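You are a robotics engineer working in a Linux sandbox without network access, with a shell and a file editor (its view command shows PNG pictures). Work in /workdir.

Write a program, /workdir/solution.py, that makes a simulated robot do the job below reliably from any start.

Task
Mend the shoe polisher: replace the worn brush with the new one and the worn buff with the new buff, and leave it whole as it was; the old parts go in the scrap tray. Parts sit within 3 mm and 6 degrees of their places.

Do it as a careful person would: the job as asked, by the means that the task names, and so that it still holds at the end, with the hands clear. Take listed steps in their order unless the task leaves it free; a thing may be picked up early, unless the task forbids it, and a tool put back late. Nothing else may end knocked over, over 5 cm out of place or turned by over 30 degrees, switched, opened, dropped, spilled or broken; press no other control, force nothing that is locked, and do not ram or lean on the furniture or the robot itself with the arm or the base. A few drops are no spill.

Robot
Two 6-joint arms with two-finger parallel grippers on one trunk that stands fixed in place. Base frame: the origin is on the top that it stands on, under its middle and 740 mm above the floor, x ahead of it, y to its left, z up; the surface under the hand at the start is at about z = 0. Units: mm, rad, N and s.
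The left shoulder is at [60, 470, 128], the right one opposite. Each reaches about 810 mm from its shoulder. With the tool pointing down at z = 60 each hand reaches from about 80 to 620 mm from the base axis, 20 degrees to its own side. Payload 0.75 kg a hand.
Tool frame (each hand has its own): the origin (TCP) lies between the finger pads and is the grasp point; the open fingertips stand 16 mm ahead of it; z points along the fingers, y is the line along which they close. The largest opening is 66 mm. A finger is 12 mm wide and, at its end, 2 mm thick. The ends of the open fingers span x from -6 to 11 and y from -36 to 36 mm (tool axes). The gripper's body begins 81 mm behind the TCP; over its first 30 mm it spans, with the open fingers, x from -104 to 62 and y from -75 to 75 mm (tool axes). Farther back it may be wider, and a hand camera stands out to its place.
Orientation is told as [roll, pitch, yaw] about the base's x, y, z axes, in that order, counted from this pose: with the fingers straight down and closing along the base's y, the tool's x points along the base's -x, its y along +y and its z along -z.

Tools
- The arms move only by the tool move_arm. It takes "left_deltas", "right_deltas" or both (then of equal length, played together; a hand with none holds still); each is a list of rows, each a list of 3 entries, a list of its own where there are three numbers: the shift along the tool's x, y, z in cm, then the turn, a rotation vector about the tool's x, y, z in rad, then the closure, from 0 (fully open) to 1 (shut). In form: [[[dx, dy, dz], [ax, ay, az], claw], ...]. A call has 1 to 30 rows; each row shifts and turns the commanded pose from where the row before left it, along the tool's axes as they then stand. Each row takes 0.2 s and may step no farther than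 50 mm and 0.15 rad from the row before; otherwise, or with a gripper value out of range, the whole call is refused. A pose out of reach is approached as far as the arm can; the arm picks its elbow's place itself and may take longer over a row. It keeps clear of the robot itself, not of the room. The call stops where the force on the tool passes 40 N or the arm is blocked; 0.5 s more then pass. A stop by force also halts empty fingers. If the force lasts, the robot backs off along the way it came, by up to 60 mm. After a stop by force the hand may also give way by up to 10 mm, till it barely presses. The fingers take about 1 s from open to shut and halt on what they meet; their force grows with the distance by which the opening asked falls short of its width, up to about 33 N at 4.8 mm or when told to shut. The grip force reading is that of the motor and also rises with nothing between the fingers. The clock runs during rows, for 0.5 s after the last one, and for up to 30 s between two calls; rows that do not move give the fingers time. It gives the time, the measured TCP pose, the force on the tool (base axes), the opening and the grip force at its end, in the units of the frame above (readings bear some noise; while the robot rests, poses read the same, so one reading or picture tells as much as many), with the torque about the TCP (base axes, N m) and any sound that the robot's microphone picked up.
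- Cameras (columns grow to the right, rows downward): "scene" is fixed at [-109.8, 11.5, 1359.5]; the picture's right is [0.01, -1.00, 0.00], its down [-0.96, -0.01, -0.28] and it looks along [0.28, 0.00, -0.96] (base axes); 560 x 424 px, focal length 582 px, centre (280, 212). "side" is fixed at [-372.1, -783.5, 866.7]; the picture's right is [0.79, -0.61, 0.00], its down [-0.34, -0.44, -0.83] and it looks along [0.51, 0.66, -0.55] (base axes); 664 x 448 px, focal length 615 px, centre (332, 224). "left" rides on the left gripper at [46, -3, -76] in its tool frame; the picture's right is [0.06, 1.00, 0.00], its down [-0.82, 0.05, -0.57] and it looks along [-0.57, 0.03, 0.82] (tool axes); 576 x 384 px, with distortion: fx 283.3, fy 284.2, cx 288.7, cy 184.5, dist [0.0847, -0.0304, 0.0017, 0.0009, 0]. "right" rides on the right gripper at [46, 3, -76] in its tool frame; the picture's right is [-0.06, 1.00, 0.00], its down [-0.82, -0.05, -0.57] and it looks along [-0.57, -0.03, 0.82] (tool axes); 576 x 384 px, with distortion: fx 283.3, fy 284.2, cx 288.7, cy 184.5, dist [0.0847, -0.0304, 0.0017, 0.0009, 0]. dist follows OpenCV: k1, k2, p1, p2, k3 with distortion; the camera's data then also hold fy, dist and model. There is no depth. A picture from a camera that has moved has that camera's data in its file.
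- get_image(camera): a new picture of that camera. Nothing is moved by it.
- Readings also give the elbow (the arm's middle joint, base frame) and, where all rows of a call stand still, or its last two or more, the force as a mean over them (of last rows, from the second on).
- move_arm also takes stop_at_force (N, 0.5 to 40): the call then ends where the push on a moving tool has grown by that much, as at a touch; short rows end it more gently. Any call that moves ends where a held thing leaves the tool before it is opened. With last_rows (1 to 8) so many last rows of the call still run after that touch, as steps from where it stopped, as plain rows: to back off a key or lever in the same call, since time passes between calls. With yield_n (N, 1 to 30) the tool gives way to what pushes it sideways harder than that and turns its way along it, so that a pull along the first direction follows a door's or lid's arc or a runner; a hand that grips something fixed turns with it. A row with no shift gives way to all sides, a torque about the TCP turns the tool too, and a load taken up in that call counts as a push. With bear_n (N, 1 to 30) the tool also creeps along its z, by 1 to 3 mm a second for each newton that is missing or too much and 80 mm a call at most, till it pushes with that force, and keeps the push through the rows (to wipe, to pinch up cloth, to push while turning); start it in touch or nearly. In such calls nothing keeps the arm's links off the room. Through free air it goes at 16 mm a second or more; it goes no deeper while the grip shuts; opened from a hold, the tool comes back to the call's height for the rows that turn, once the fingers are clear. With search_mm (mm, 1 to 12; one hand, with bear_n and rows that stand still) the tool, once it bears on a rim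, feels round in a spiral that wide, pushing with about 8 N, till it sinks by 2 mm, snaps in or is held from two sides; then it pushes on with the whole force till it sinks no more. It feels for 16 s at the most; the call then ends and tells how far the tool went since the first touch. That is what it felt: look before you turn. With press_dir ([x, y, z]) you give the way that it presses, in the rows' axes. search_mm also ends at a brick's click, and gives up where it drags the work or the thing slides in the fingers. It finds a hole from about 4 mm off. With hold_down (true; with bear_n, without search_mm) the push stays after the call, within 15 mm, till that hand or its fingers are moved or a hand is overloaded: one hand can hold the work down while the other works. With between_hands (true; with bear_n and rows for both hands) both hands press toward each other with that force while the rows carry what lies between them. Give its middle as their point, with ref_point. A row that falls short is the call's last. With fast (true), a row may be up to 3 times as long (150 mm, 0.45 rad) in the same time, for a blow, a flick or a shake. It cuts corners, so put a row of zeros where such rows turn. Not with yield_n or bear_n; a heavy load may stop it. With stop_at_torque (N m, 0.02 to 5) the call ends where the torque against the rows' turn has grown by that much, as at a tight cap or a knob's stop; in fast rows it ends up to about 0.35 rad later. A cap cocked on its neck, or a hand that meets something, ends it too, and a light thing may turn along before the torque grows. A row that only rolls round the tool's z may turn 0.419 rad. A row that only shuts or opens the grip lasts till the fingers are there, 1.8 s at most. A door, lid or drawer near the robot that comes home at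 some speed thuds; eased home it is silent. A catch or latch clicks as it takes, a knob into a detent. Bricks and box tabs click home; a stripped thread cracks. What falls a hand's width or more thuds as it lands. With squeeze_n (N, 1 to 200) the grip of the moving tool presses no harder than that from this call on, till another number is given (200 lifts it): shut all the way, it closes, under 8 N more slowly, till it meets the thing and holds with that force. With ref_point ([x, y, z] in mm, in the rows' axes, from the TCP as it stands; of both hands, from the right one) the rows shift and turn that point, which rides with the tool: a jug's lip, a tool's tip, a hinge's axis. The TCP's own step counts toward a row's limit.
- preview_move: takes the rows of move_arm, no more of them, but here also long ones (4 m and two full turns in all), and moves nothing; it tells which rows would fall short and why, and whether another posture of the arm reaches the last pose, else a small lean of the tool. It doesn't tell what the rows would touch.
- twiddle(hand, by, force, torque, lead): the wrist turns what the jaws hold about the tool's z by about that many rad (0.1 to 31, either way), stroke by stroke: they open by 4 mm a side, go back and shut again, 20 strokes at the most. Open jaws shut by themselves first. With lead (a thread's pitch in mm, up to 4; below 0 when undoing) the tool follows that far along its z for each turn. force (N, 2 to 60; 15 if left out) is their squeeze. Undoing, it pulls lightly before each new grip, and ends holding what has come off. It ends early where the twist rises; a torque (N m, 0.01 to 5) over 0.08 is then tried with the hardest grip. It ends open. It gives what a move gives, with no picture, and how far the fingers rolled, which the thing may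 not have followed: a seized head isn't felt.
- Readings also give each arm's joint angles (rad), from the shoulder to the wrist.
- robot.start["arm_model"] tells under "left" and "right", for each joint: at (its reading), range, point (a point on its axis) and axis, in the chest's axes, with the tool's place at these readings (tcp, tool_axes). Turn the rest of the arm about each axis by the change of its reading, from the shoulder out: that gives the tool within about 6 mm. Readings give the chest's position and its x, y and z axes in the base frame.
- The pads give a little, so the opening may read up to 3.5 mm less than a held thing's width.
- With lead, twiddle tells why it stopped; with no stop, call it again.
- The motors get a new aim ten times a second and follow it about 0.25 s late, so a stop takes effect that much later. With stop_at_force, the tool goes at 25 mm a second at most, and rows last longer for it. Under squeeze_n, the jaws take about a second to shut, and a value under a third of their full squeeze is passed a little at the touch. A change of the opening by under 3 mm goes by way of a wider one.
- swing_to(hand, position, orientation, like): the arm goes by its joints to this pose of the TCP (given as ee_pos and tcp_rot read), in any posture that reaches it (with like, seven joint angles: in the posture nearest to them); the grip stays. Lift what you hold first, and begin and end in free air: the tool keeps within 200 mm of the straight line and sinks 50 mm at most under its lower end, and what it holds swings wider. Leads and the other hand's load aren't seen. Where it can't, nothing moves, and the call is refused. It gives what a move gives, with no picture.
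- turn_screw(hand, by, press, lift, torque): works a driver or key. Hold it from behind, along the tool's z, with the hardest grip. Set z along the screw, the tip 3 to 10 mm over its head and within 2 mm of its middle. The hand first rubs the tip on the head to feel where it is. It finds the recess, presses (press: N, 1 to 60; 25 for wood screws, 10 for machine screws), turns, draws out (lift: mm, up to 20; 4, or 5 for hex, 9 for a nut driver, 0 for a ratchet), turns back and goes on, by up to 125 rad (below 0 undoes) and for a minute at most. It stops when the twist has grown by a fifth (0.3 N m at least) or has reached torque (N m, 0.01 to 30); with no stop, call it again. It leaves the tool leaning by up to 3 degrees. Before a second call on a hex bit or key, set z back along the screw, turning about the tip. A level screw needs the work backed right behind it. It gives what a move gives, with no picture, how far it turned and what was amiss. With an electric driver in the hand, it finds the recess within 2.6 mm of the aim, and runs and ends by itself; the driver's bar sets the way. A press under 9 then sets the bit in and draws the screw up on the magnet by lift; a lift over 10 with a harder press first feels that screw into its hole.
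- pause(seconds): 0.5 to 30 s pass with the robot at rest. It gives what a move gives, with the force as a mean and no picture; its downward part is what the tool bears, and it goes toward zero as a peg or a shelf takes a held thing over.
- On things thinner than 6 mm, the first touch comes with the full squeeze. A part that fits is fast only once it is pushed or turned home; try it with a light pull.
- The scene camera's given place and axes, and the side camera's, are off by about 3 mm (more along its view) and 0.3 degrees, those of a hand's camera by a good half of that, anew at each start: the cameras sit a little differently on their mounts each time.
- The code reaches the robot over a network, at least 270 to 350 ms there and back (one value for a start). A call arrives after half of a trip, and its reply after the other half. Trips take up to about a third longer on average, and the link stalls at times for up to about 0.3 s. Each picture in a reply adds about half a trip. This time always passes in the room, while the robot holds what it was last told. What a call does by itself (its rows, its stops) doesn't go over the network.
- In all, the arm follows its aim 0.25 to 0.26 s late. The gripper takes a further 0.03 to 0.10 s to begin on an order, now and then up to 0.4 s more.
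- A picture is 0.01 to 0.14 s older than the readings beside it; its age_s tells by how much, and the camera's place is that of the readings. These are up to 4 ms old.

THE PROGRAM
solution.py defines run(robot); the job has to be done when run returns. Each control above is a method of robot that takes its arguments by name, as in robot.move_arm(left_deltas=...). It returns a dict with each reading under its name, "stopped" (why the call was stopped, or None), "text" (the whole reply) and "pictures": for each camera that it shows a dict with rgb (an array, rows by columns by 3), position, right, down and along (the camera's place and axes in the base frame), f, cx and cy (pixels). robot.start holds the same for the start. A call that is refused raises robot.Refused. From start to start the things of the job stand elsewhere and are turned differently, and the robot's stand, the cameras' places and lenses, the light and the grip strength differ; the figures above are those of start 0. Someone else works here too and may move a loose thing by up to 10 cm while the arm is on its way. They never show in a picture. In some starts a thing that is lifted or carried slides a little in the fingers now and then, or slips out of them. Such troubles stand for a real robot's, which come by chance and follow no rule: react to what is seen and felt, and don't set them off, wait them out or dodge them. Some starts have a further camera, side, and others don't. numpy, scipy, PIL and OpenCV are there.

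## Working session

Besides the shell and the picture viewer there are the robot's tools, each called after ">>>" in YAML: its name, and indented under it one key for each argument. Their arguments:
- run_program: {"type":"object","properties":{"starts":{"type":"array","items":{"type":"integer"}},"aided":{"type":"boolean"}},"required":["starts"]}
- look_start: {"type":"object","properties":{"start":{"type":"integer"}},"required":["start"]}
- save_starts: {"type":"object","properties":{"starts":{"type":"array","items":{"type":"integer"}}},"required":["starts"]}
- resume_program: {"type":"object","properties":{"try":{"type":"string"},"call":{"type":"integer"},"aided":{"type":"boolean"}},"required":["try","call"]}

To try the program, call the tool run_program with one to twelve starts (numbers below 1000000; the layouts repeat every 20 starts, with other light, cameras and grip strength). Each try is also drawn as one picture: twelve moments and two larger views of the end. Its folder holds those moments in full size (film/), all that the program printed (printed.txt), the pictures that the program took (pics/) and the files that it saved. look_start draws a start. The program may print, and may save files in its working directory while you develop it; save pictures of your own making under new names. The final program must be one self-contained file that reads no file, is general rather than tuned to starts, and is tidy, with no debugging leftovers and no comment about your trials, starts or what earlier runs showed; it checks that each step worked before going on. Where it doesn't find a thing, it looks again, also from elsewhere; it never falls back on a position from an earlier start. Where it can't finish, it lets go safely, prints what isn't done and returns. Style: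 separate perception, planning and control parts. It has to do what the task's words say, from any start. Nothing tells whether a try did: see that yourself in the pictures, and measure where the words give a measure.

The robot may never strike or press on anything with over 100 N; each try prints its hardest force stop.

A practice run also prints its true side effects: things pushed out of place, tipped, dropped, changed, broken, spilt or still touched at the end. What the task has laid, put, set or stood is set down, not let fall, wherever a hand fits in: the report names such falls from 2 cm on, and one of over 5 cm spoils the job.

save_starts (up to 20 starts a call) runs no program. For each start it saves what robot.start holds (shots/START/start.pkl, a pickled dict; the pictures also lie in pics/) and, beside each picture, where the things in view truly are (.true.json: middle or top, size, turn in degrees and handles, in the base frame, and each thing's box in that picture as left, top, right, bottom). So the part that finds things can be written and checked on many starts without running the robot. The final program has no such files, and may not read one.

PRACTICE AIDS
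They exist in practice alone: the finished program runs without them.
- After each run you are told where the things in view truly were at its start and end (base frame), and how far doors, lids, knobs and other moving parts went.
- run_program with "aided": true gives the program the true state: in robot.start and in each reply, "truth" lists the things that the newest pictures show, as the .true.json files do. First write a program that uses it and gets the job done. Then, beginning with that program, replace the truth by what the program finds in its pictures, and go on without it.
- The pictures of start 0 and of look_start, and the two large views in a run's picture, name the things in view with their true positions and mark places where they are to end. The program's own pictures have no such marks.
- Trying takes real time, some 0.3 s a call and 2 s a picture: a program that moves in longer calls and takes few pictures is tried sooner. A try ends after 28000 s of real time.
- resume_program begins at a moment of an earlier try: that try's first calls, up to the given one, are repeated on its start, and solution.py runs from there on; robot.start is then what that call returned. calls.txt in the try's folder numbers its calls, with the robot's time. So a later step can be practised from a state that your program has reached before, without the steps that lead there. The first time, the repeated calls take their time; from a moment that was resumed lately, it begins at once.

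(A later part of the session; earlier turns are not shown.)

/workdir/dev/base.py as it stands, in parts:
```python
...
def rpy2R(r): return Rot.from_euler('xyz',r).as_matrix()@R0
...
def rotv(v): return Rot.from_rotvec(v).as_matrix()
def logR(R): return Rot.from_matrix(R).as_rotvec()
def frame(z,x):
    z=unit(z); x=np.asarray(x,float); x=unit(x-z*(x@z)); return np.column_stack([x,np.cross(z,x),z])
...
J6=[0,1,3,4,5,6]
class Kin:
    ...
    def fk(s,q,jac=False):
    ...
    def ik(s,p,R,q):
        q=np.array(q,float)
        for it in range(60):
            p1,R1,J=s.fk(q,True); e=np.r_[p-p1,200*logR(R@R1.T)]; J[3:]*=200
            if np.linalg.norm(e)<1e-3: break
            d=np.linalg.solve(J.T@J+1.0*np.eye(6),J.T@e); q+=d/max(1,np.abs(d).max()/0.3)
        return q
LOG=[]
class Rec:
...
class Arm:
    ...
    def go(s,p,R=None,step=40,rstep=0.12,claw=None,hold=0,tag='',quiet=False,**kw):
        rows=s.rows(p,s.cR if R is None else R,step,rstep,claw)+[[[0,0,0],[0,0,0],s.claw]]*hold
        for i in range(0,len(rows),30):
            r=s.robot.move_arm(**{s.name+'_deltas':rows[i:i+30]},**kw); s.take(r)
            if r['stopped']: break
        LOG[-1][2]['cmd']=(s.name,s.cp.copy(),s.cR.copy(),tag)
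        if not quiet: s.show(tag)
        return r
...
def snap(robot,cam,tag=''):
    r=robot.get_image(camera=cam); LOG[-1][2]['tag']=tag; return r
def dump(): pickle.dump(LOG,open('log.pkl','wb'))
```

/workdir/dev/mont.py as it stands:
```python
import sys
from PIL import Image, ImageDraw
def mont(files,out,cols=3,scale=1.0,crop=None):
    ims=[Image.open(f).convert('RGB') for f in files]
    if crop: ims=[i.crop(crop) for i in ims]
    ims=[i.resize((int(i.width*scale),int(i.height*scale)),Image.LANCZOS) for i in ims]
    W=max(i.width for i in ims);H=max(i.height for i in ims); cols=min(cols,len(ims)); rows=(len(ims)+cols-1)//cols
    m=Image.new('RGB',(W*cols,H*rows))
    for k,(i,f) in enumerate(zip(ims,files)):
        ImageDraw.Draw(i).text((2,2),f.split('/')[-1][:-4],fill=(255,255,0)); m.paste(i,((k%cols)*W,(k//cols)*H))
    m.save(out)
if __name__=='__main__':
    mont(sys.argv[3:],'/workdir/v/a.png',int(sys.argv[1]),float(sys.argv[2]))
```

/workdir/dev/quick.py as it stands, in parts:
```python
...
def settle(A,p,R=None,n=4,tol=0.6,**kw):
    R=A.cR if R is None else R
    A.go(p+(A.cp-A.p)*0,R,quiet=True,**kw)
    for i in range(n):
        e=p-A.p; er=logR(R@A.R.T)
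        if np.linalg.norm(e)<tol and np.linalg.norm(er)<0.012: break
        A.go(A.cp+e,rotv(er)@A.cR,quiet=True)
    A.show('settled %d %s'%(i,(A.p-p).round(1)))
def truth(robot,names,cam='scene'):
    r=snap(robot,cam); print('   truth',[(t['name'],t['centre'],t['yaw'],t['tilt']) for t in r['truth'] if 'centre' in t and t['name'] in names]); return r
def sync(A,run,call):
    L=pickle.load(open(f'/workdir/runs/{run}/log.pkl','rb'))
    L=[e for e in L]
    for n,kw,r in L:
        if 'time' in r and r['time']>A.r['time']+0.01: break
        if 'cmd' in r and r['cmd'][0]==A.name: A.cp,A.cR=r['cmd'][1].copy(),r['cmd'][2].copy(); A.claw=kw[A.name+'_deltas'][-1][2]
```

>>> resume_program:
  try: "004_start0"
  call: 35
  aided: true

```text
start 0: the program ran to its end; ended at 119 s after 28 calls; force stops 0; side effects: polisher cap left is still touched; picture: runs/006_start0/film.png
truly, at the start (base frame, mm): new brush middle [403.0, 326.0, 63.0], turned 5.0 degrees; shaft spacer middle [235.0, 170.0, 95.0], turned 90.0 degrees; new buff middle [274.0, -289.0, 63.0], turned 31.0 degrees; shaft spacer middle [235.0, -120.0, 95.0], turned -90.0 degrees; end cap middle [235.0, 190.0, 95.0], turned 90.0 degrees; end cap middle [235.0, -140.0, 95.0], turned 90.0 degrees; worn brush middle [235.0, 144.0, 95.0], turned 90.0 degrees; worn buff middle [235.0, -94.0, 95.0], turned -90.0 degrees; scrap tray top [405.0, 25.0, 4.0], turned -90.0 degrees; scrap tray middle [405.0, 25.0, 15.0], turned -90.0 degrees; wheel cradle middle [403.0, 326.0, 13.0], turned -85.0 degrees; wheel cradle middle [274.0, -289.0, 13.0], turned -59.0 degrees; leaflet middle [584.0, 25.0, 133.0], turned -90.0 degrees; shoe nozzle middle [301.0, 535.0, 43.0], turned -90.0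 degrees; short air tube middle [410.0, 535.0, 45.0], turned -90.0 degrees
truly, at the end (base frame, mm): new brush middle [403.0, 326.0, 63.0], turned 5.0 degrees; shaft spacer middle [235.0, 170.0, 95.0], turned 90.0 degrees; new buff middle [274.0, -289.0, 63.0], turned 31.0 degrees; shaft spacer middle [235.0, -120.0, 95.0], turned -90.0 degrees; end cap middle [214.0, 223.0, 98.0], turned 68.0 degrees; end cap middle [235.0, -140.0, 95.0], turned 90.0 degrees; worn brush middle [235.0, 144.0, 95.0], turned 90.0 degrees; worn buff middle [235.0, -94.0, 95.0], turned -90.0 degrees; scrap tray top [405.0, 25.0, 4.0], turned -90.0 degrees; wheel cradle middle [403.0, 326.0, 13.0], turned -85.0 degrees; scrap tray middle [405.0, 25.0, 15.0], turned -90.0 degrees; timer knob middle [195.0, 535.0, 9.0], turned -90.0 degrees; shoe nozzle middle [301.0, 535.0, 43.0], turned -90.0 degrees; wheel cradle middle [274.0, -289.0, 13.0], turned -59.0 degrees; short air tube middle [410.0, 535.0, 45.0], turned -90.0 degrees; leaflet middle [584.0, 25.0, 133.0], turned -90.0 degrees
 192.9 102.9] err [ -1.3 -16.6  -7.2] lag [ -61.  -51.   25.   22.   47. -101.] F [ 1.2 -2.6 -2.2] w 26.4 g 33.0 STOP stopped in row 5 (left hand): it sank and bears again, or is held from two sides; the commanded pose is now the measured one ['the left tool went since the first touch: [-1.3, -14.9, -2.9]', 'heard: snap', 'stopped in row 5 (left hand): it sank and bears again, or is held from two sides; the commanded pose is now the measured one']
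   truth [('end cap', [235.0, 190.0, 95.0], 8.0, 90), ('end cap', [235.0, -140.0, 95.0], 90.0, 90)]
still l t 58.5 p [237.3 192.9 102.9] err [0. 0. 0.] lag [ 1.  0. -1. -4.  1.  2.] F [ 2.4 -0.6  0.1] w 26.4 g 33.0  
pull l t 60.7 p [237.1 225.9 100. ] err [-0.2 -2.  -2.9] lag [ -6.  -9.  -5. -11.  17.  12.] F [ 1.1 -3.5 -0.9] w 26.4 g 33.3  ['heard: pop']
OFF [5, 0, 0]
settled 3 [ 0.8 -0.7  0.1] l t 67.1 p [243.3 210.3 103.4] err [-0.1 -0.1 -2.9] lag [  6. -10.  -3. -18.  -0.  22.] F [ 0.7 -1.3 -0.9] w 26.4 g 32.6  
search l t 86.0 p [237.1 194.4 101.5] err [ -6.3 -16.   -4.8] lag [ -82.  -24.    8.   44.   66. -126.] F [-0.4 -1.2 -1.7] w 26.1 g 33.1 STOP stopped in row 5 (left hand): it sank and bears again, or is held from two sides; the commanded pose is now the measured one ['the left tool went since the first touch: [-6.0, -12.6, -0.4]', 'stopped in row 5 (left hand): it sank and bears again, or is held from two sides; the commanded pose is now the measured one']
   truth [('end cap', [235.0, 192.0, 94.0], 71.0, 98), ('end cap', [235.0, -140.0, 95.0], 90.0, 90)]
still l t 87.6 p [237.1 194.5 101.5] err [0.  0.1 0. ] lag [ 2. -0.  0. -4. -2.  5.] F [ 0.2 -0.4  0.9] w 26.1 g 33.2  
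pull l t 89.9 p [237.6 227.4 101. ] err [ 0.5 -2.  -0.5] lag [ -0.  -8.   4. -10.   1.  10.] F [ 2.5 -2.9  0. ] w 26.1 g 32.4  
OFF [-4, 0, -3]
settled 3 [ 0.6 -1.1  0.4] l t 96.6 p [234.1 209.9 100.7] err [ 1.4  0.3 -2.6] lag [ 6. -9. -2. -9.  5.  8.] F [ 2.  -1.7 -1. ] w 26.1 g 32.7  
search l t 114.5 p [230.9 205.2 101.6] err [-1.8 -4.4 -1.7] lag [ -46.   -8.   13.   73.   19. -136.] F [ 7.9 12.2  1.4] w 25.7 g 32.9  ['the left tool went since the first touch: [-0.9, -0.7, 3.2]']
   truth [('end cap', [229.0, 204.0, 94.0], 71.0, 103), ('end cap', [235.0, -140.0, 95.0], 90.0, 90)]
still l t 116.1 p [228.8 204.9 101.1] err [-2.1 -0.3 -0.5] lag [-5.  1. -2.  1. -2. -2.] F [ 6.2 12.  -2. ] w 25.7 g 33.4  
pull l t 118.4 p [216.4 223.1 105.4] err [-14.5 -17.1   3.8] lag [-68.  -1.   4. -37.  14.   4.] F [ 2. -3.  0.] w 25.7 g 32.8
```

```bash
cd /workdir; cat runs/006_start0/printed.txt | head -14
```

```text
OFF [0, 0, 4]
settled 2 [ 0.1  0.2 -0.5] l t 43.2 p [237.6 211.2 106.8] err [-1.   1.7 -3.3] lag [  5.  -2. -11. -11.   5.  16.] F [-1.2  1.1 -1.1] w 26.7 g 33.4  
search l t 56.9 p [237.3 192.9 102.9] err [ -1.3 -16.6  -7.2] lag [ -61.  -51.   25.   22.   47. -101.] F [ 1.2 -2.6 -2.2] w 26.4 g 33.0 STOP stopped in row 5 (left hand): it sank and bears again, or is held from two sides; the commanded pose is now the measured one ['the left tool went since the first touch: [-1.3, -14.9, -2.9]', 'heard: snap', 'stopped in row 5 (left hand): it sank and bears again, or is held from two sides; the commanded pose is now the measured one']
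   truth [('end cap', [235.0, 190.0, 95.0], 8.0, 90), ('end cap', [235.0, -140.0, 95.0], 90.0, 90)]
still l t 58.5 p [237.3 192.9 102.9] err [0. 0. 0.] lag [ 1.  0. -1. -4.  1.  2.] F [ 2.4 -0.6  0.1] w 26.4 g 33.0  
pull l t 60.7 p [237.1 225.9 100. ] err [-0.2 -2.  -2.9] lag [ -6.  -9.  -5. -11.  17.  12.] F [ 1.1 -3.5 -0.9] w 26.4 g 33.3  ['heard: pop']
OFF [5, 0, 0]
settled 3 [ 0.8 -0.7  0.1] l t 67.1 p [243.3 210.3 103.4] err [-0.1 -0.1 -2.9] lag [  6. -10.  -3. -18.  -0.  22.] F [ 0.7 -1.3 -0.9] w 26.4 g 32.6  
search l t 86.0 p [237.1 194.4 101.5] err [ -6.3 -16.   -4.8] lag [ -82.  -24.    8.   44.   66. -126.] F [-0.4 -1.2 -1.7] w 26.1 g 33.1 STOP stopped in row 5 (left hand): it sank and bears again, or is held from two sides; the commanded pose is now the measured one ['the left tool went since the first touch: [-6.0, -12.6, -0.4]', 'stopped in row 5 (left hand): it sank and bears again, or is held from two sides; the commanded pose is now the measured one']
   truth [('end cap', [235.0, 192.0, 94.0], 71.0, 98), ('end cap', [235.0, -140.0, 95.0], 90.0, 90)]
still l t 87.6 p [237.1 194.5 101.5] err [0.  0.1 0. ] lag [ 2. -0.  0. -4. -2.  5.] F [ 0.2 -0.4  0.9] w 26.1 g 33.2  
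pull l t 89.9 p [237.6 227.4 101. ] err [ 0.5 -2.  -0.5] lag [ -0.  -8.   4. -10.   1.  10.] F [ 2.5 -2.9  0. ] w 26.1 g 32.4  
OFF [-4, 0, -3]
settled 3 [ 0.6 -1.1  0.4] l t 96.6 p [234.1 209.9 100.7] err [ 1.4  0.3 -2.6] lag [ 6. -9. -2. -9.  5.  8.] F [ 2.  -1.7 -1. ] w 26.1 g 32.7  
```

```bash
cd /workdir; cat > dev/e6.py <<'EOF'
def run(robot):
    robot=Rec(robot)
    A=Arm(robot,'left'); B=Arm(robot,'right'); o=np.array([0,1.,0]); sync(A,'004_start0',35)
    Rg=frame([0,-0.5,-0.866],[0,1,0]); home=np.array([237.5,194,103.3])
    A.go([110,250,120],Rg); A.go([110,250,45])
    for k in range(6): A.go(A.cp-[0,0,5],tag='down')
    truth(robot,['end cap'],'left')
    A.go(A.cp,claw=0.3,hold=2); truth(robot,['end cap'],'left')
    A.go(A.cp+[0,0,60],claw=0); truth(robot,['end cap'],'left')
    A.go([110,250,180]); A.go([237,215,180])
    g=home+[0,-16,2]
    settle(A,g+[0,15,25]); snap(robot,'left')
    settle(A,g); snap(robot,'left')
    A.go(A.cp,claw=1.0,hold=3); truth(robot,['shaft spacer'],'left')
    for k in range(4):
        A.go(A.cp+o*10,step=2.5,tag='pull')
    truth(robot,['shaft spacer','end cap'],'left')
    A.go([237,230,130]); A.go([130,310,120]); A.go([130,310,50])
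    for k in range(6): A.go(A.cp-[0,0,5],tag='down')
    truth(robot,['shaft spacer'],'left')
    A.go(A.cp,claw=0.1,hold=2); truth(robot,['shaft spacer'],'left')
    A.go(A.cp+[0,0,60],claw=0); truth(robot,['shaft spacer'],'left')
    A.go([130,300,220]); A.go([300,60,300],rpy2R([0,0,0]))
    Rb=frame([0,0.82,-0.57],[0,-0.57,-0.82])
    B.go([300,-150,320],Rb); B.go([310,-90,330]); snap(robot,'right')
    B.go([320,-180,380]); snap(robot,'right')
    A.go([300,60,300],rpy2R([0,0,-1.57])); snap(robot,'right')
    A.go([300,60,300],rpy2R([0,0,0]))
    A.go([235,144,220]); snap(robot,'left')
    settle(A,np.array([235,147,170.])); snap(robot,'left')
    settle(A,np.array([235,147,140.])); snap(robot,'left')
    truth(robot,['shaft spacer','end cap'],'scene')
    dump()
EOF
cat dev/base.py dev/quick.py dev/e6.py > solution.py
```

```text
(no output)
```

>>> resume_program:
  try: "004_start0"
  call: 35
  aided: true

```text
start 0: the program ran to its end; ended at 130 s after 73 calls; force stops 1, the hardest at 40 N; side effects: none; picture: runs/007_start0/film.png
truly, at the start (base frame, mm): new brush middle [403.0, 326.0, 63.0], turned 5.0 degrees; shaft spacer middle [235.0, 170.0, 95.0], turned 90.0 degrees; new buff middle [274.0, -289.0, 63.0], turned 31.0 degrees; shaft spacer middle [235.0, -120.0, 95.0], turned -90.0 degrees; end cap middle [235.0, 190.0, 95.0], turned 90.0 degrees; end cap middle [235.0, -140.0, 95.0], turned 90.0 degrees; worn brush middle [235.0, 144.0, 95.0], turned 90.0 degrees; worn buff middle [235.0, -94.0, 95.0], turned -90.0 degrees; scrap tray top [405.0, 25.0, 4.0], turned -90.0 degrees; scrap tray middle [405.0, 25.0, 15.0], turned -90.0 degrees; wheel cradle middle [403.0, 326.0, 13.0], turned -85.0 degrees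; wheel cradle middle [274.0, -289.0, 13.0], turned -59.0 degrees; leaflet middle [584.0, 25.0, 133.0], turned -90.0 degrees; shoe nozzle middle [301.0, 535.0, 43.0], turned -90.0 degrees; short air tube middle [410.0, 535.0, 45.0], turned -90.0 degrees
truly, at the end (base frame, mm): new brush middle [403.0, 326.0, 63.0], turned 5.0 degrees; shaft spacer middle [135.0, 330.0, 7.0], turned 94.0 degrees; new buff middle [274.0, -289.0, 63.0], turned 31.0 degrees; shaft spacer middle [235.0, -120.0, 95.0], turned -90.0 degrees; end cap middle [106.0, 235.0, 14.0], turned 86.0 degrees; end cap middle [235.0, -140.0, 95.0], turned 90.0 degrees; worn brush middle [235.0, 144.0, 95.0], turned 0.0 degrees; worn buff middle [235.0, -94.0, 95.0], turned -90.0 degrees; scrap tray top [405.0, 25.0, 4.0], turned -90.0 degrees; scrap tray middle [405.0, 25.0, 15.0], turned -90.0 degrees; wheel cradle middle [403.0, 326.0, 13.0], turned -85.0 degrees; leaflet middle [584.0, 25.0, 133.0], turned -90.0 degrees; wheel cradle middle [274.0, -289.0, 13.0], turned -59.0 degrees; shoe nozzle middle [301.0, 535.0, 43.0], turned -90.0 degrees; timer knob middle [195.0, 535.0, 9.0], turned -90.0 degrees; short air tube middle [410.0, 535.0, 45.0], turned -90.0 degrees
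 spacer', [235.0, -120.0, 95.0], -90.0, 90)]
 l t 91.1 p [132.9 304.5  48.4] err [ 2.9 -5.5 28.4] lag [  14.  126.   57.  111. -137. -128.] F [-0.3 -1.3  1.2] w 59.1 g 0.0  ['stops so far: 1, the hardest at 40 N']
   truth [('shaft spacer', [135.0, 330.0, 7.0], 94.0, 180), ('shaft spacer', [235.0, -120.0, 95.0], -90.0, 90)]
 l t 92.9 p [130.1 307.3 102.5] err [ 0.1 -2.7 22.5] lag [  5.  46.  58.  13. -86. -33.] F [ 0.5  1.9 -2.1] w 66.0 g 0.1  ['stops so far: 1, the hardest at 40 N']
   truth [('shaft spacer', [135.0, 330.0, 7.0], 94.0, 180), ('shaft spacer', [235.0, -120.0, 95.0], -90.0, 90)]
 l t 95.1 p [130.3 301.1 242.8] err [ 0.3  1.1 22.8] lag [ 30.   2.  69. -18. -61.  17.] F [-0.1  2.2 -2.2] w 66.0 g 0.0  ['stops so far: 1, the hardest at 40 N']
 l t 98.8 p [287.9  71.  328.7] err [-12.1  11.   28.7] lag [-14.  37.  46.  10. -49.  77.] F [-3.7  7.  -3.3] w 65.3 g 0.0  ['stops so far: 1, the hardest at 40 N']
 r t 102.6 p [ 299.1 -151.7  323.1] err [-0.9 -1.7  3.1] lag [ 5.  7. -0. -5. -5.  2.] F [1.6 1.9 2.3] w 66.0 g 0.2  ['stops so far: 1, the hardest at 40 N']
 r t 104.0 p [306.8 -96.6 329.1] err [-3.2 -6.6 -0.9] lag [ 12.  21. -28. -16.  -7.  16.] F [-1.4 -2.2 -2.9] w 66.0 g 0.0  ['stops so far: 1, the hardest at 40 N']
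 r t 106.0 p [ 322.3 -182.8  371.4] err [ 2.3 -2.8 -8.6] lag [ 15.  -4. -25. -15.  -3.  13.] F [-0.2  0.1 -1.7] w 66.0 g 0.0  ['stops so far: 1, the hardest at 40 N']
 l t 110.3 p [288.4  70.  329.3] err [-11.6  10.   29.3] lag [-12.  29.  64.   3. -54.  63.] F [-2.1  2.9 -2. ] w 66.0 g 0.1  ['stops so far: 1, the hardest at 40 N']
 l t 114.6 p [289.6  69.6 331.2] err [-10.4   9.6  31.2] lag [-11.  24.  82.   7. -55.  75.] F [-2.4  4.3 -3.6] w 66.0 g 0.0  ['stops so far: 1, the hardest at 40 N']
 l t 116.4 p [239.2 154.1 244.2] err [ 4.2 10.1 24.2] lag [ 20.  45.  25.   6. -35.  93.] F [ 2.2 -3.3  1.7] w 66.0 g 0.0  ['stops so far: 1, the hardest at 40 N']
settled 3 [-2.   0.9 -2.4] l t 122.5 p [233.  147.9 167.6] err [-2.7 12.6 23.5] lag [  4.  75. -16.  11. -31.  78.] F [-1.1  1.9 -1.4] w 66.0 g 0.1  ['stops so far: 1, the hardest at 40 N']
settled 3 [ 0.  -0.2 -0.6] l t 128.5 p [235.  146.8 139.4] err [-4.  11.3 24.2] lag [ -0.  84. -27.  11. -20.  72.] F [-1.6  2.9 -0.7] w 66.0 g 0.0  ['stops so far: 1, the hardest at 40 N']
   truth [('shaft spacer', [135.0, 330.0, 7.0], 94.0, 180), ('shaft spacer', [235.0, -120.0, 95.0], -90.0, 90), ('end cap', [106.0, 235.0, 14.0], 86.0, 90), ('end cap', [235.0, -140.0, 95.0], 90.0, 90)]
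```

```bash
cd /workdir; cat runs/007_start0/printed.txt | sed 's/lag \[[^]]*\]//; s/, (.end cap., .235.0, -140.*//' | head -34; cd runs/007_start0/pics; ls *.png | tr '\n' ' '
```

```text
 l t 40.4 p [111.5 249.1 120.8] err [ 1.5 -0.9  0.8]  F [ 1.9 -2.3  1.1] w 27.1 g 33.0  
 l t 41.8 p [110.2 248.2  45.7] err [ 0.2 -1.8  0.7]  F [-1.1 -0.8  1.7] w 26.7 g 33.1  
down l t 42.9 p [111.  247.9  40.6] err [ 1.  -2.1  0.6]  F [-0.8 -0.3  1.7] w 26.7 g 32.7  
down l t 43.9 p [111.3 248.2  36.1] err [ 1.3 -1.8  1.1]  F [ 0.6 -0.4  1.6] w 26.7 g 33.2  
down l t 45.0 p [111.2 249.1  31.8] err [ 1.2 -0.9  1.8]  F [ 0.3 -1.6  1.5] w 26.7 g 32.7  
down l t 46.1 p [111.4 247.8  26.9] err [ 1.4 -2.2  1.9]  F [-0.3 -0.8  1.7] w 26.7 g 33.8  
down l t 47.2 p [111.4 246.8  22.9] err [ 1.4 -3.2  2.9]  F [-0.6  2.4  6.7] w 26.7 g 33.2  
down l t 48.5 p [111.8 245.7  23. ] err [ 1.8 -4.3  8. ]  F [-0.6 -1.6  0.9] w 26.7 g 32.5 STOP stopped in row 1 (left hand): the force on the tool passed its limit at 40 N (the readings are from after the stop); the commanded pose is now the measured one ['stops so far: 1, the hardest at 40 N', 'stopped in row 1 (left hand): the force on the tool passed its limit at 40 N (the readings are from after the stop); the commanded pose is now the measured one']
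   truth [('end cap', [107.0, 239.0, 18.0], 85.0, 93)
 l t 50.7 p [114.9 245.3  23.9] err [ 4.9 -4.7  8.9]  F [ 2.  -0.5  0.7] w 45.5 g 0.0  ['stops so far: 1, the hardest at 40 N']
   truth [('end cap', [106.0, 235.0, 14.0], 86.0, 90)
 l t 52.5 p [110.2 249.9  75.8] err [ 0.2 -0.1  0.8]  F [ 0.4  0.5 -3. ] w 65.7 g 0.0  ['stops so far: 1, the hardest at 40 N']
   truth [('end cap', [106.0, 235.0, 14.0], 86.0, 90)
 l t 54.6 p [108.4 251.2 179.3] err [-1.6  1.2 -0.7]  F [ 1.3  0.8 -3.6] w 65.7 g 0.0  ['stops so far: 1, the hardest at 40 N']
 l t 56.3 p [232.6 218.5 187.6] err [-4.4  3.5  7.6]  F [-2.5  0.2 -1.3] w 65.7 g 0.0  ['stops so far: 1, the hardest at 40 N']
settled 3 [-0.2  0.3 -3.1] l t 61.9 p [237.3 193.3 127.2] err [-3.7  0.   3.2]  F [-0.7 -0.2 -2.7] w 65.7 g 0.0  ['stops so far: 1, the hardest at 40 N']
settled 3 [-0.4  0.6 -2.2] l t 67.9 p [237.1 178.6 103.1] err [ 1.4 -3.4  7.8]  F [ 3.1 -2.8  0. ] w 65.7 g 0.1  ['stops so far: 1, the hardest at 40 N']
 l t 70.5 p [236.4 179.7 103. ] err [ 0.7 -2.3  7.7]  F [ 1.8 -1.6  0.1] w 41.2 g 32.9  ['stops so far: 1, the hardest at 40 N']
   truth [('shaft spacer', [235.0, 171.0, 95.0], -8.0, 90), ('shaft spacer', [235.0, -120.0, 95.0], -90.0, 90)]
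pull l t 72.7 p [236.7 186.5 103.6] err [ 1.  -5.5  8.3]  F [ 3.5 -4.1  0.2] w 41.2 g 33.3  ['stops so far: 1, the hardest at 40 N']
pull l t 74.5 p [235.1 195.9 102.9] err [-0.6 -6.1  7.6]  F [ 2.4 -3.  -0.1] w 41.2 g 32.9  ['stops so far: 1, the hardest at 40 N']
pull l t 76.2 p [235.6 206.2 104.2] err [-0.1 -5.8  8.9]  F [ 1.9 -3.2 -0.1] w 41.2 g 33.1  ['stops so far: 1, the hardest at 40 N']
pull l t 77.8 p [234.4 217.5 104.1] err [-1.3 -4.5  8.8]  F [ 2.4 -3.3  0.4] w 41.2 g 33.1  ['stops so far: 1, the hardest at 40 N']
   truth [('shaft spacer', [233.0, 210.0, 96.0], -16.0, 90), ('shaft spacer', [235.0, -120.0, 95.0], -90.0, 90), ('end cap', [106.0, 235.0, 14.0], 86.0, 90)
 l t 79.4 p [233.1 228.  133.3] err [-3.9 -2.   3.3]  F [-1.2 -0.4 -2.6] w 41.2 g 32.5  ['stops so far: 1, the hardest at 40 N']
 l t 81.1 p [132.5 306.1 127.1] err [ 2.5 -3.9  7.1]  F [ 1.8 -1.4  0.7] w 41.2 g 33.0  ['stops so far: 1, the hardest at 40 N']
 l t 82.4 p [133.6 305.5  60.6] err [ 3.6 -4.5 10.6]  F [ 0.  -1.8  0.8] w 41.2 g 32.3  ['stops so far: 1, the hardest at 40 N']
down l t 83.5 p [134.4 305.3  54.2] err [ 4.4 -4.7  9.2]  F [1.  0.  2.1] w 41.2 g 33.6  ['stops so far: 1, the hardest at 40 N']
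down l t 84.6 p [134.5 304.8  49.8] err [ 4.5 -5.2  9.8]  F [0.6 0.2 1.8] w 41.2 g 33.0  ['stops so far: 1, the hardest at 40 N']
down l t 85.7 p [134.5 304.8  49.4] err [ 4.5 -5.2 14.4]  F [0.5 1.1 1.7] w 41.2 g 32.7  ['stops so far: 1, the hardest at 40 N']
down l t 86.7 p [134.4 304.9  49.3] err [ 4.4 -5.1 19.3]  F [-0.3  1.5  2.4] w 41.2 g 32.6  ['stops so far: 1, the hardest at 40 N']
down l t 87.8 p [134.2 304.9  49.2] err [ 4.2 -5.1 24.2]  F [0.3 1.1 1.9] w 41.2 g 33.1  ['stops so far: 1, the hardest at 40 N']
down l t 88.8 p [134.1 304.7  49.1] err [ 4.1 -5.3 29.1]  F [0.2 0.9 2.1] w 41.2 g 32.6  ['stops so far: 1, the hardest at 40 N']
   truth [('shaft spacer', [134.0, 299.0, 43.0], 48.0, 91), ('shaft spacer', [235.0, -120.0, 95.0], -90.0, 90)]
054_left.png 056_left.png 058_left.png 068_left.png 075_left.png 077_left.png 084_left.png 096_left.png 098_left.png 101_left.png 108_right.png 110_right.png 113_right.png 117_left.png 124_left.png 130_left.png 131_scene.png 
```

```bash
cd /workdir/runs/007_start0/pics; python3 /workdir/dev/mont.py 3 1 058_left.png 075_left.png 084_left.png 101_left.png 108_right.png 110_right.png 113_right.png 124_left.png 130_left.png
```

```text
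(no output)
```

View /workdir/v/a.png

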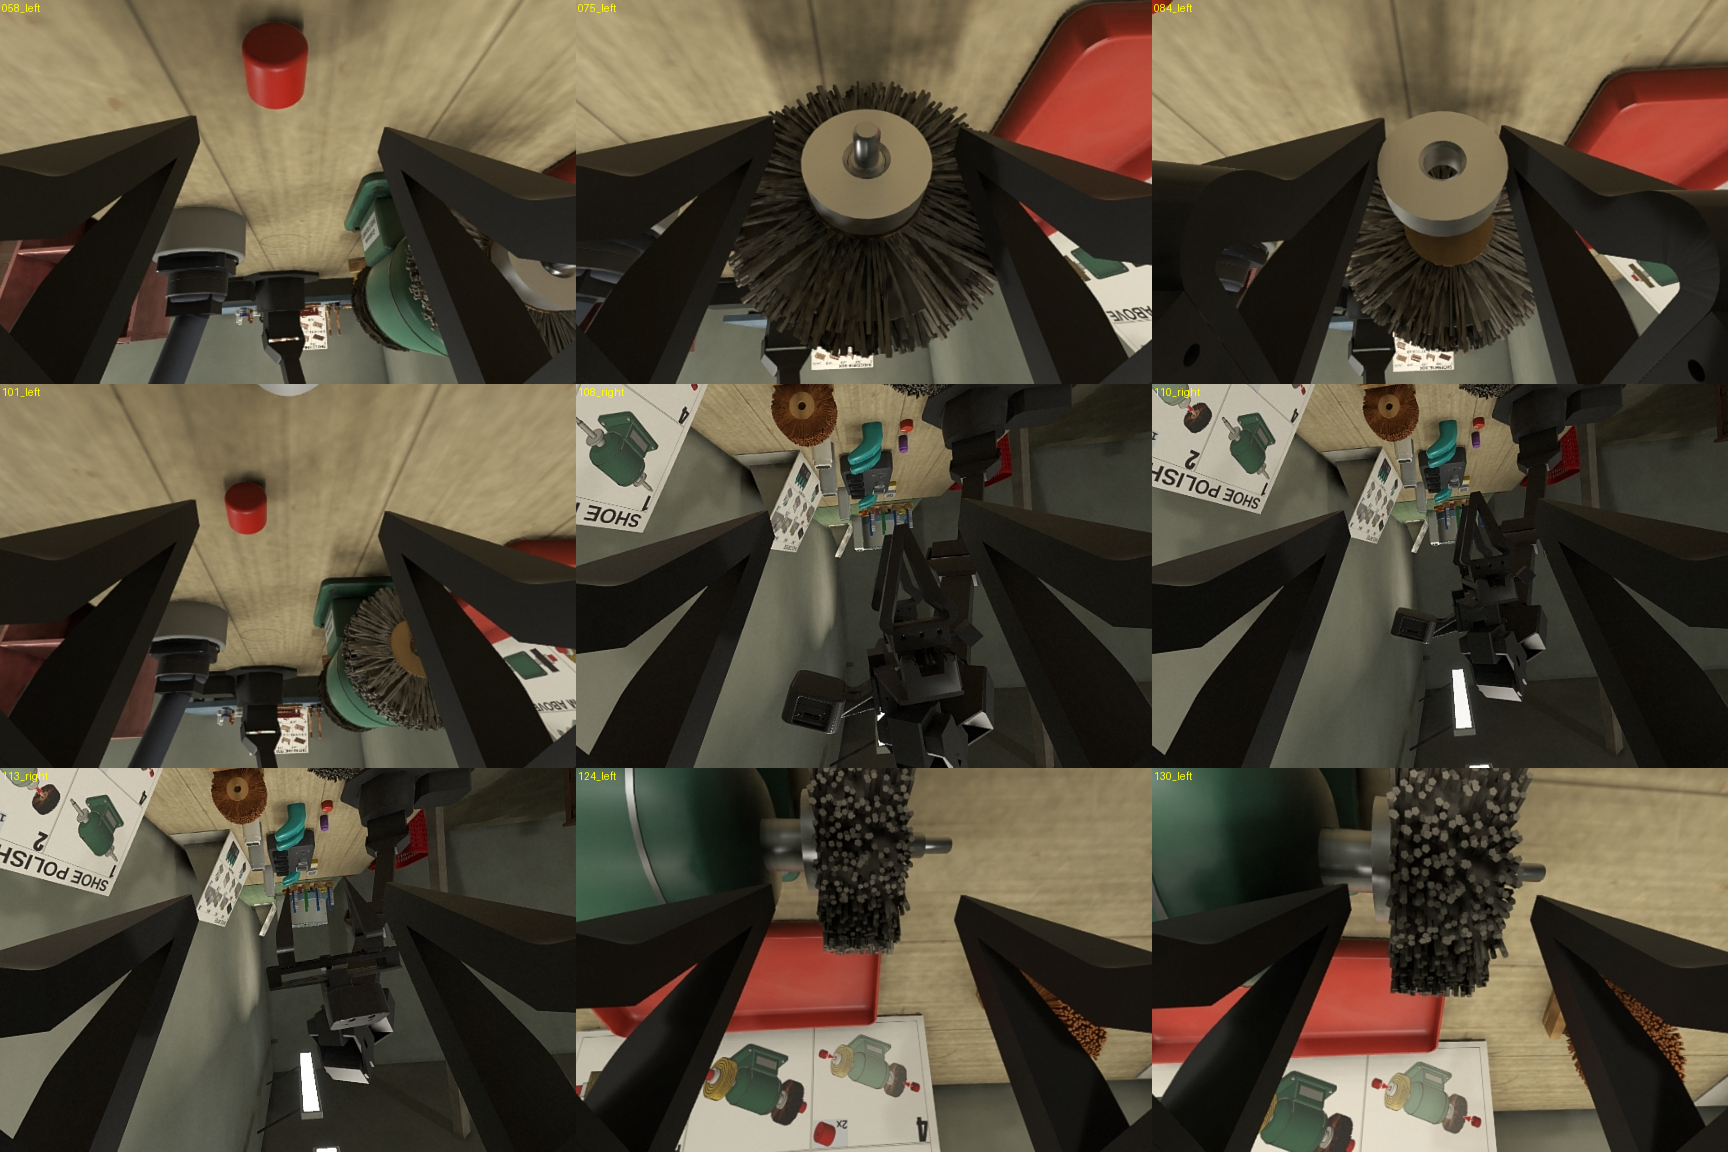

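```bash
cd /workdir; cat > dev/ctl.py <<'EOF'
class Arm2:
    def __init__(s,robot,name):
        s.robot=robot; s.name=name; s.kin=Kin(robot.start['arm_model'][name]); s.take(robot.start)
        s.cp=s.p.copy(); s.cR=s.R.copy(); s.claw=0.
        s.b=np.zeros(6); s.d=np.array([7,7,7,5,4,5])*1e-3; s.way=np.zeros(6)
    def take(s,r):
        n=s.name; s.r=r
        s.p=np.array(r[n+'_ee_pos']); s.R=rpy2R(r[n+'_tcp_rot']); s.q=s.kin.ik(s.p,s.R,np.array(r[n+'_joint angles'])[J6])
        s.f=np.array(r[n+'_contact_force']); s.w=r[n+'_grip_width']
    def lag(s): return s.kin.ik(s.cp,s.cR,s.q)-s.q
    def send(s,poses,**kw):
        rows=[]
        for p,R in poses:
            rows.append([(s.cR.T@(p-s.cp)/10).tolist(),logR(s.cR.T@R).tolist(),s.claw]); s.cp,s.cR=p,R
        for i in range(0,len(rows),30):
            r=s.robot.move_arm(**{s.name+'_deltas':rows[i:i+30]},**kw); s.take(r)
            if r['stopped']: s.cp,s.cR=s.p.copy(),s.R.copy(); s.way[:]=0; break
        LOG[-1][2]['cmd']=(s.name,s.cp.copy(),s.cR.copy(),'')
        return r
    def line(s,p,R=None,step=35,rstep=0.1,claw=None,hold=0,learn=True,**kw):
        if claw is not None: s.claw=claw
        R=s.R if R is None else R; p=np.asarray(p,float)
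        rv=logR(R@s.R.T); n=int(max(1,np.ceil(np.linalg.norm(p-s.p)/step),np.ceil(np.linalg.norm(rv)/rstep)))
        q0=s.q.copy(); qs=[q0]
        for k in range(1,n+1): qs.append(s.kin.ik(s.p+(p-s.p)*k/n,rotv(rv*k/n)@s.R,qs[-1]))
        lag=s.lag(); poses=[]; way=s.way.copy(); ref=q0.copy()
        for k in range(1,n+1):
            dq=qs[min(n,k+1)]-ref; mv=np.abs(dq)>0.001
            way=np.where(mv,np.sign(dq),way); ref=np.where(mv,qs[k],ref)
            lag=np.where(mv,s.b+s.d*way,lag)
            poses.append(s.kin.fk(qs[k]+lag))
        r=s.send(poses+[poses[-1]]*hold,**kw)
        if r['stopped']: return r
        asked=np.abs(qs[-1]-q0)>0.001
        if learn:
            inn=np.where(asked,s.lag()-(s.b+s.d*way),0)
            small=np.abs(qs[-1]-q0).max()<0.1
            rev=(way*s.way<0)&small
            s.d=np.clip(s.d+np.where(rev,way*inn*0.35,0),0.001,0.03); s.b=s.b+np.where(rev,0.35,0.7 if small else 1.0)*inn
        s.way=way
        return r
    def reach(s,p,R,tol=0.5,n=4,tag='',**kw):
        s.line(p,R,**kw); E=[np.linalg.norm(p-s.p)]
        for i in range(n):
            er=logR(R@s.R.T)
            if np.linalg.norm(p-s.p)<tol and np.linalg.norm(er)<0.015: break
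            s.line(p,R if np.linalg.norm(er)>0.01 else s.R); E.append(np.linalg.norm(p-s.p))
        print(tag,'reach',np.round(E,1),'b',(s.b*1e3).round(),'d',(s.d*1e3).round(),'rot',np.degrees(np.linalg.norm(logR(R@s.R.T))).round(1))
    def show(s,tag=''):
        r=s.r; print(tag,s.name[0],'t',r['time'],'p',s.p.round(1),'F',s.f,'w',s.w,r['stopped'] or '',r.get('heard',''))
EOF
cat > dev/e7.py <<'EOF'
def run(robot):
    robot=Rec(robot); rng=np.random.default_rng(0)
    for name,sg in (('left',1),('right',-1)):
        A=Arm2(robot,name); Rg=frame([0,-0.5*sg,-0.866],[0,sg,0]) if sg>0 else rpy2R([0,0,0])
        c=np.array([260,200.*sg,230])
        A.reach(c,Rg)
        for k in range(10): A.reach(c+rng.uniform(-3,3,3),Rg)
        for d in (1,-1,1):
            for k in range(5):
                t=c+[0,d*(k-2)*4,0]; A.line(t,Rg,step=2); print((A.p-t).round(1),end='')
            print()
    dump()
EOF
cat dev/base.py dev/quick.py dev/ctl.py dev/e7.py > solution.py
python3 -c "
from PIL import Image
import numpy as np
f=lambda n,c:Image.fromarray((255*(np.array(Image.open('runs/007_start0/pics/'+n).convert('RGB').crop(c).resize((720,810),Image.BICUBIC))/255.)**0.45).astype('uint8')).rotate(180)
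m=Image.new('RGB',(1440,810));m.paste(f('108_right.png',(190,114,430,384)),(0,0));m.paste(f('113_right.png',(220,90,420,315)),(720,0));m.save('v/a.png')"
```

```text
(no output)
```

>>> run_program:
  starts: [7]
  aided: true

```text
start 7: the program ran to its end; ended at 144 s after 123 calls; force stops 0; side effects: none; picture: runs/008_start7/film.png
truly, at the start (base frame, mm): new brush middle [316.0, 270.0, 63.0], turned -30.0 degrees; shaft spacer middle [285.0, 170.0, 95.0], turned 90.0 degrees; new buff middle [338.0, -319.0, 63.0], turned 21.0 degrees; shaft spacer middle [285.0, -120.0, 95.0], turned -90.0 degrees; end cap middle [285.0, 190.0, 95.0], turned 90.0 degrees; end cap middle [285.0, -140.0, 95.0], turned 90.0 degrees; worn brush middle [285.0, 144.0, 95.0], turned 90.0 degrees; worn buff middle [285.0, -94.0, 95.0], turned -90.0 degrees; scrap tray top [428.0, -59.0, 4.0], turned 83.0 degrees; scrap tray middle [428.0, -59.0, 15.0], turned 83.0 degrees; wheel cradle middle [316.0, 270.0, 13.0], turned -120.0 degrees; wheel cradle middle [338.0, -319.0, 13.0], turned -69.0 degrees; leaflet middle [634.0, 25.0, 133.0], turned -90.0 degrees
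truly, at the end (base frame, mm): new brush middle [316.0, 270.0, 63.0], turned -30.0 degrees; shaft spacer middle [285.0, 170.0, 95.0], turned 90.0 degrees; new buff middle [338.0, -319.0, 63.0], turned 21.0 degrees; shaft spacer middle [285.0, -120.0, 95.0], turned -90.0 degrees; end cap middle [285.0, 190.0, 95.0], turned 90.0 degrees; end cap middle [285.0, -140.0, 95.0], turned 90.0 degrees; worn brush middle [285.0, 144.0, 95.0], turned 90.0 degrees; worn buff middle [285.0, -94.0, 95.0], turned -90.0 degrees; scrap tray top [428.0, -59.0, 4.0], turned 83.0 degrees; wheel cradle middle [316.0, 270.0, 13.0], turned -120.0 degrees; wheel cradle middle [338.0, -319.0, 13.0], turned -69.0 degrees; scrap tray middle [428.0, -59.0, 15.0], turned 83.0 degrees; shoe nozzle middle [351.0, 535.0, 43.0], turned -90.0 degrees; timer knob middle [245.0, 535.0, 9.0], turned -90.0 degrees; short air tube middle [460.0, 535.0, 45.0], turned -90.0 degrees; leaflet middle [634.0, 25.0, 133.0], turned -90.0 degrees
 reach [0.9 2.7 1.2 0.9 1.5] b [  2.   4. -11.  -6.   4.   4.] d [5. 8. 7. 4. 1. 2.] rot 0.4
 reach [0.8 1.  0.8 0.9 1. ] b [ 3.  4. -9. -2.  2.  3.] d [4. 8. 7. 4. 1. 2.] rot 0.5
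 reach [1.6 0.9 0.3] b [ 4.  5. -9. -7.  2. 10.] d [4. 7. 7. 1. 3. 4.] rot 0.6
 reach [0.9 0.7 1.1 1.7 1.4] b [ 6.  4. -9. -8.  1. 11.] d [5. 7. 9. 3. 1. 2.] rot 0.6
 reach [0.6 0.5] b [ 7.  5. -9. -9.  0.  9.] d [5. 7. 9. 2. 2. 3.] rot 0.3
 reach [1.2 0.7 1.8 0.8 0.5] b [ 5.  6. -9. -9. -0.  8.] d [4. 7. 9. 3. 1. 4.] rot 0.7
 reach [1.  1.3 1.2 0.5 0.5] b [ 5.  4. -9. -8.  3.  8.] d [5. 7. 8. 3. 1. 3.] rot 0.5
 reach [1.3 1.1 1.3 1.8 1.8] b [ 2.  5. -7. -8.  1.  9.] d [4. 7. 9. 4. 1. 4.] rot 0.2
 reach [1.6 1.1 1.4 0.7 1.6] b [ 8.  5. -6. -4. -0. 10.] d [4. 7. 9. 4. 2. 4.] rot 0.5
 reach [1.7 1.4 0.6 1.  1.3] b [ 4.  5. -9. -4. -0.  8.] d [7. 7. 9. 4. 3. 6.] rot 0.6
 reach [1.  1.  1.6 1.8 1. ] b [  2.   7. -11.  -3.   2.   4.] d [ 5. 10. 10.  4.  4.  4.] rot 0.4
[ 1.3 -0.8  0.1][ 0.   1.5 -0.5][-1.3 -1.   0.4][0.8 0.9 0.2][-0.5  0.3 -0.3]
[-0.4 -0.1 -0.1][1.8 0.2 0. ][ 0.6 -0.6 -0.7][-0.2  0.3  0.5][ 0.6  1.  -0.5]
[-0.2 -0.1  0.1][-1.3  0.2  0.3][-0.1  0.5 -0.1][-0.1  0.4  0.1][-1.3  0.  -0.5]
 reach [1.8 3.2 1.8 1.5 1. ] b [  4.   4. -10.   0.   6.   3.] d [ 7.  9. 10.  5.  5.  7.] rot 0.4
 reach [0.6 0.6 0.9 0.6 0.9] b [  1.   5. -12.   1.   7.   2.] d [ 6.  9. 10.  5.  5.  4.] rot 0.4
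 reach [2.  0.8 0.4] b [  3.   6. -10.  -2.   4.   3.] d [ 6. 10. 10.  2.  2.  2.] rot 0.6
 reach [1.  0.5] b [  1.   6. -10.  -2.   4.   4.] d [ 6. 10. 10.  2.  2.  4.] rot 0.2
 reach [0.7 1.  2.1 0.6 2.8] b [  2.   7. -11.  -4.   5.  -0.] d [5. 9. 9. 1. 2. 2.] rot 0.2
 reach [0.6 0.8 0.7 2.8 1.5] b [  2.   6. -10.  -4.   4.   1.] d [ 5.  9. 10.  1.  2.  1.] rot 0.6
 reach [0.5 0.2] b [  2.   6. -10.  -4.   5.   3.] d [5. 9. 9. 1. 2. 1.] rot 0.3
 reach [0.7 0.7 0.5 0.7 0.8] b [  2.   6. -10.  -4.   4.   3.] d [ 6.  9. 10.  1.  3.  3.] rot 0.2
 reach [0.3] b [  3.   6. -10.  -4.   4.   3.] d [ 5.  9. 10.  1.  3.  2.] rot 0.1
 reach [0.9 0.8 2.1 0.8 0.6] b [ 2.  5. -9. -5.  3.  1.] d [ 5. 10. 10.  2.  1.  1.] rot 0.2
 reach [1.7 0.6 1.  0.9 0.8] b [  2.   4. -10.  -5.   6.  -1.] d [ 5. 10.  8.  1.  1.  2.] rot 0.4
[ 0.5 -0.3  1.4][-0.3 -1.6 -0.8][ 0.2  0.7 -0.7][0.  0.3 0.1][-0.4  0.1  0.1]
[0.4 0.1 0. ][ 0.1 -1.8  0.9][-0.3 -0.2 -0.2][-0.9 -0.3  0.2][ 0.9 -0.1  0.5]
[ 0.7 -0.3  0.3][ 0.6 -1.1 -0.6][-0.3 -0.7 -0.4][ 0.   0.  -0.7][-0.7 -0.1 -0.1]
```

View /workdir/v/a.png

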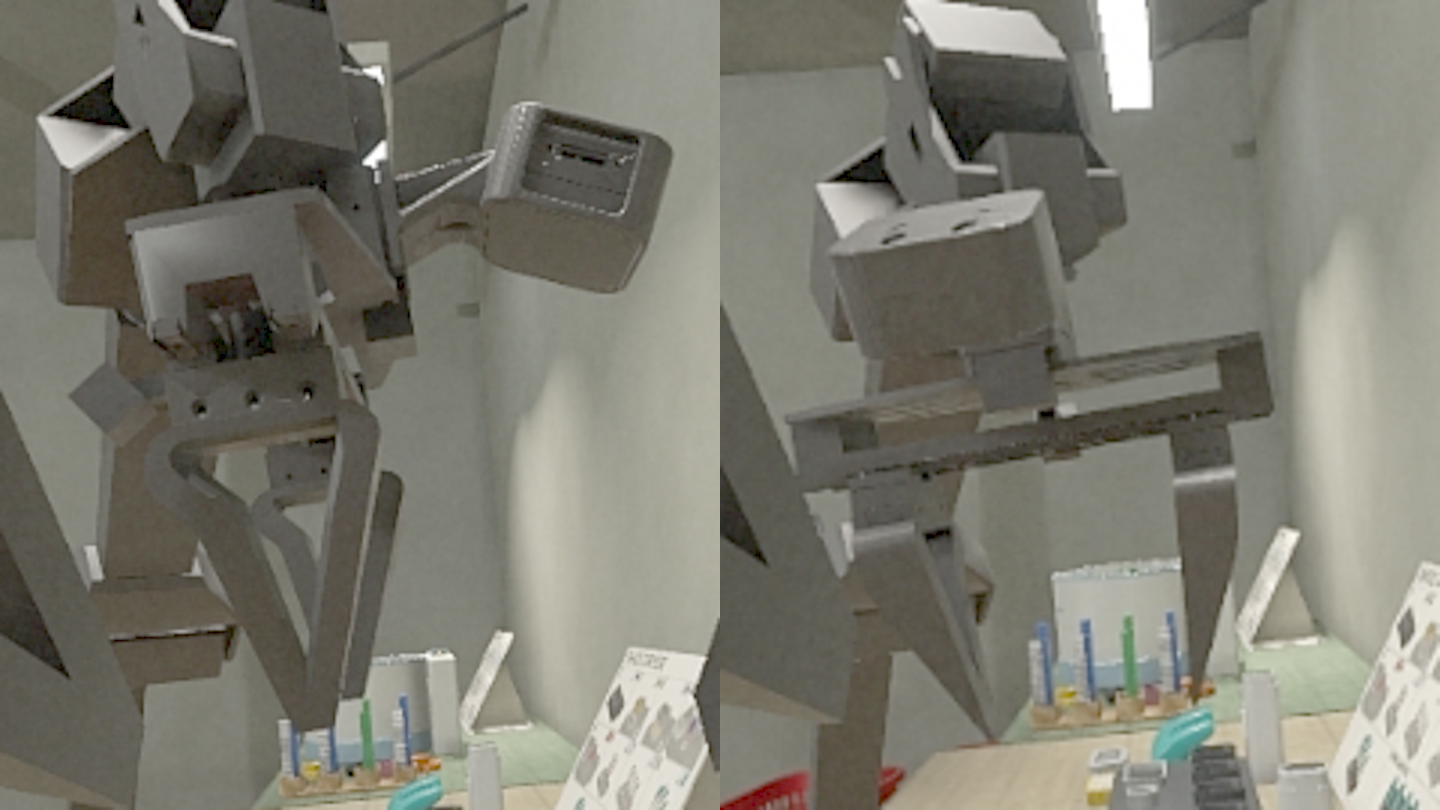

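```bash
cd /workdir; tail -2 runs/007_start0/calls.txt; cat > dev/e8.py <<'EOF'
def run(robot):
    robot=Rec(robot)
    A=Arm2(robot,'left'); o=np.array([0,1.,0]); Rd=rpy2R([0,0,0])
    B=Arm2(robot,'right'); B.line([300,-250,330],Rd)
    A.reach(np.array([240,149,134.]),Rd); snap(robot,'left')
    A.line(A.p,claw=1,hold=3); A.show('grip'); truth(robot,['worn brush'],'left')
    p0=A.p.copy()
    for k in range(1,9):
        A.line(p0+o*10*k,Rd,step=3); A.show('pull')
        if k%4==0: truth(robot,['worn brush'],'left')
    A.line([240,230,230],Rd); 
    t=np.radians(55); Rt=frame([0,-np.sin(t),-np.cos(t)],[-1,0,0])
    A.line([405,110,230],Rd); truth(robot,['worn brush'],'left'); A.line([405,110,200],Rt); A.line([405,115,110],Rt); truth(robot,['worn brush'],'left')
    r=A.line([405,115,50],Rt,step=4,stop_at_force=6); A.show('down');truth(robot,['worn brush'],'side')
    A.line(A.p,claw=0.5,hold=2); truth(robot,['worn brush'],'left')
    A.line(A.p,claw=0.2,hold=2); truth(robot,['worn brush'],'left')
    for k in range(3):
        A.line(A.p-Rt[:,2]*15,Rt,step=3); A.show('back'); truth(robot,['worn brush'],'side')
    A.line(A.p+[0,0,130],Rt,claw=0); A.line([260,200,230],Rd)
    for p in ([235,170,190],[235,170,140],[215,150,140],[235,230,140]):
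        A.line(p,Rd); snap(robot,'left')
    Rg=frame([0,-0.5,-0.866],[0,1,0])
    A.line([235,230,200],Rd); A.line([235,230,200],Rg); A.line([235,220,120],Rg); snap(robot,'left')
    A.line([235,230,200],Rg); A.line([300,300,220],Rd)
    Rn=rpy2R([0,0,np.radians(5)])
    A.line([403,326,200],Rn); snap(robot,'left'); A.reach(np.array([403,326,150.]),Rn); snap(robot,'left')
    truth(robot,['worn brush'],'scene')
    dump()
EOF
cat dev/base.py dev/quick.py dev/ctl.py dev/e8.py > solution.py
```

```text
107 128.8 s get_image
108 129.4 s get_image
```

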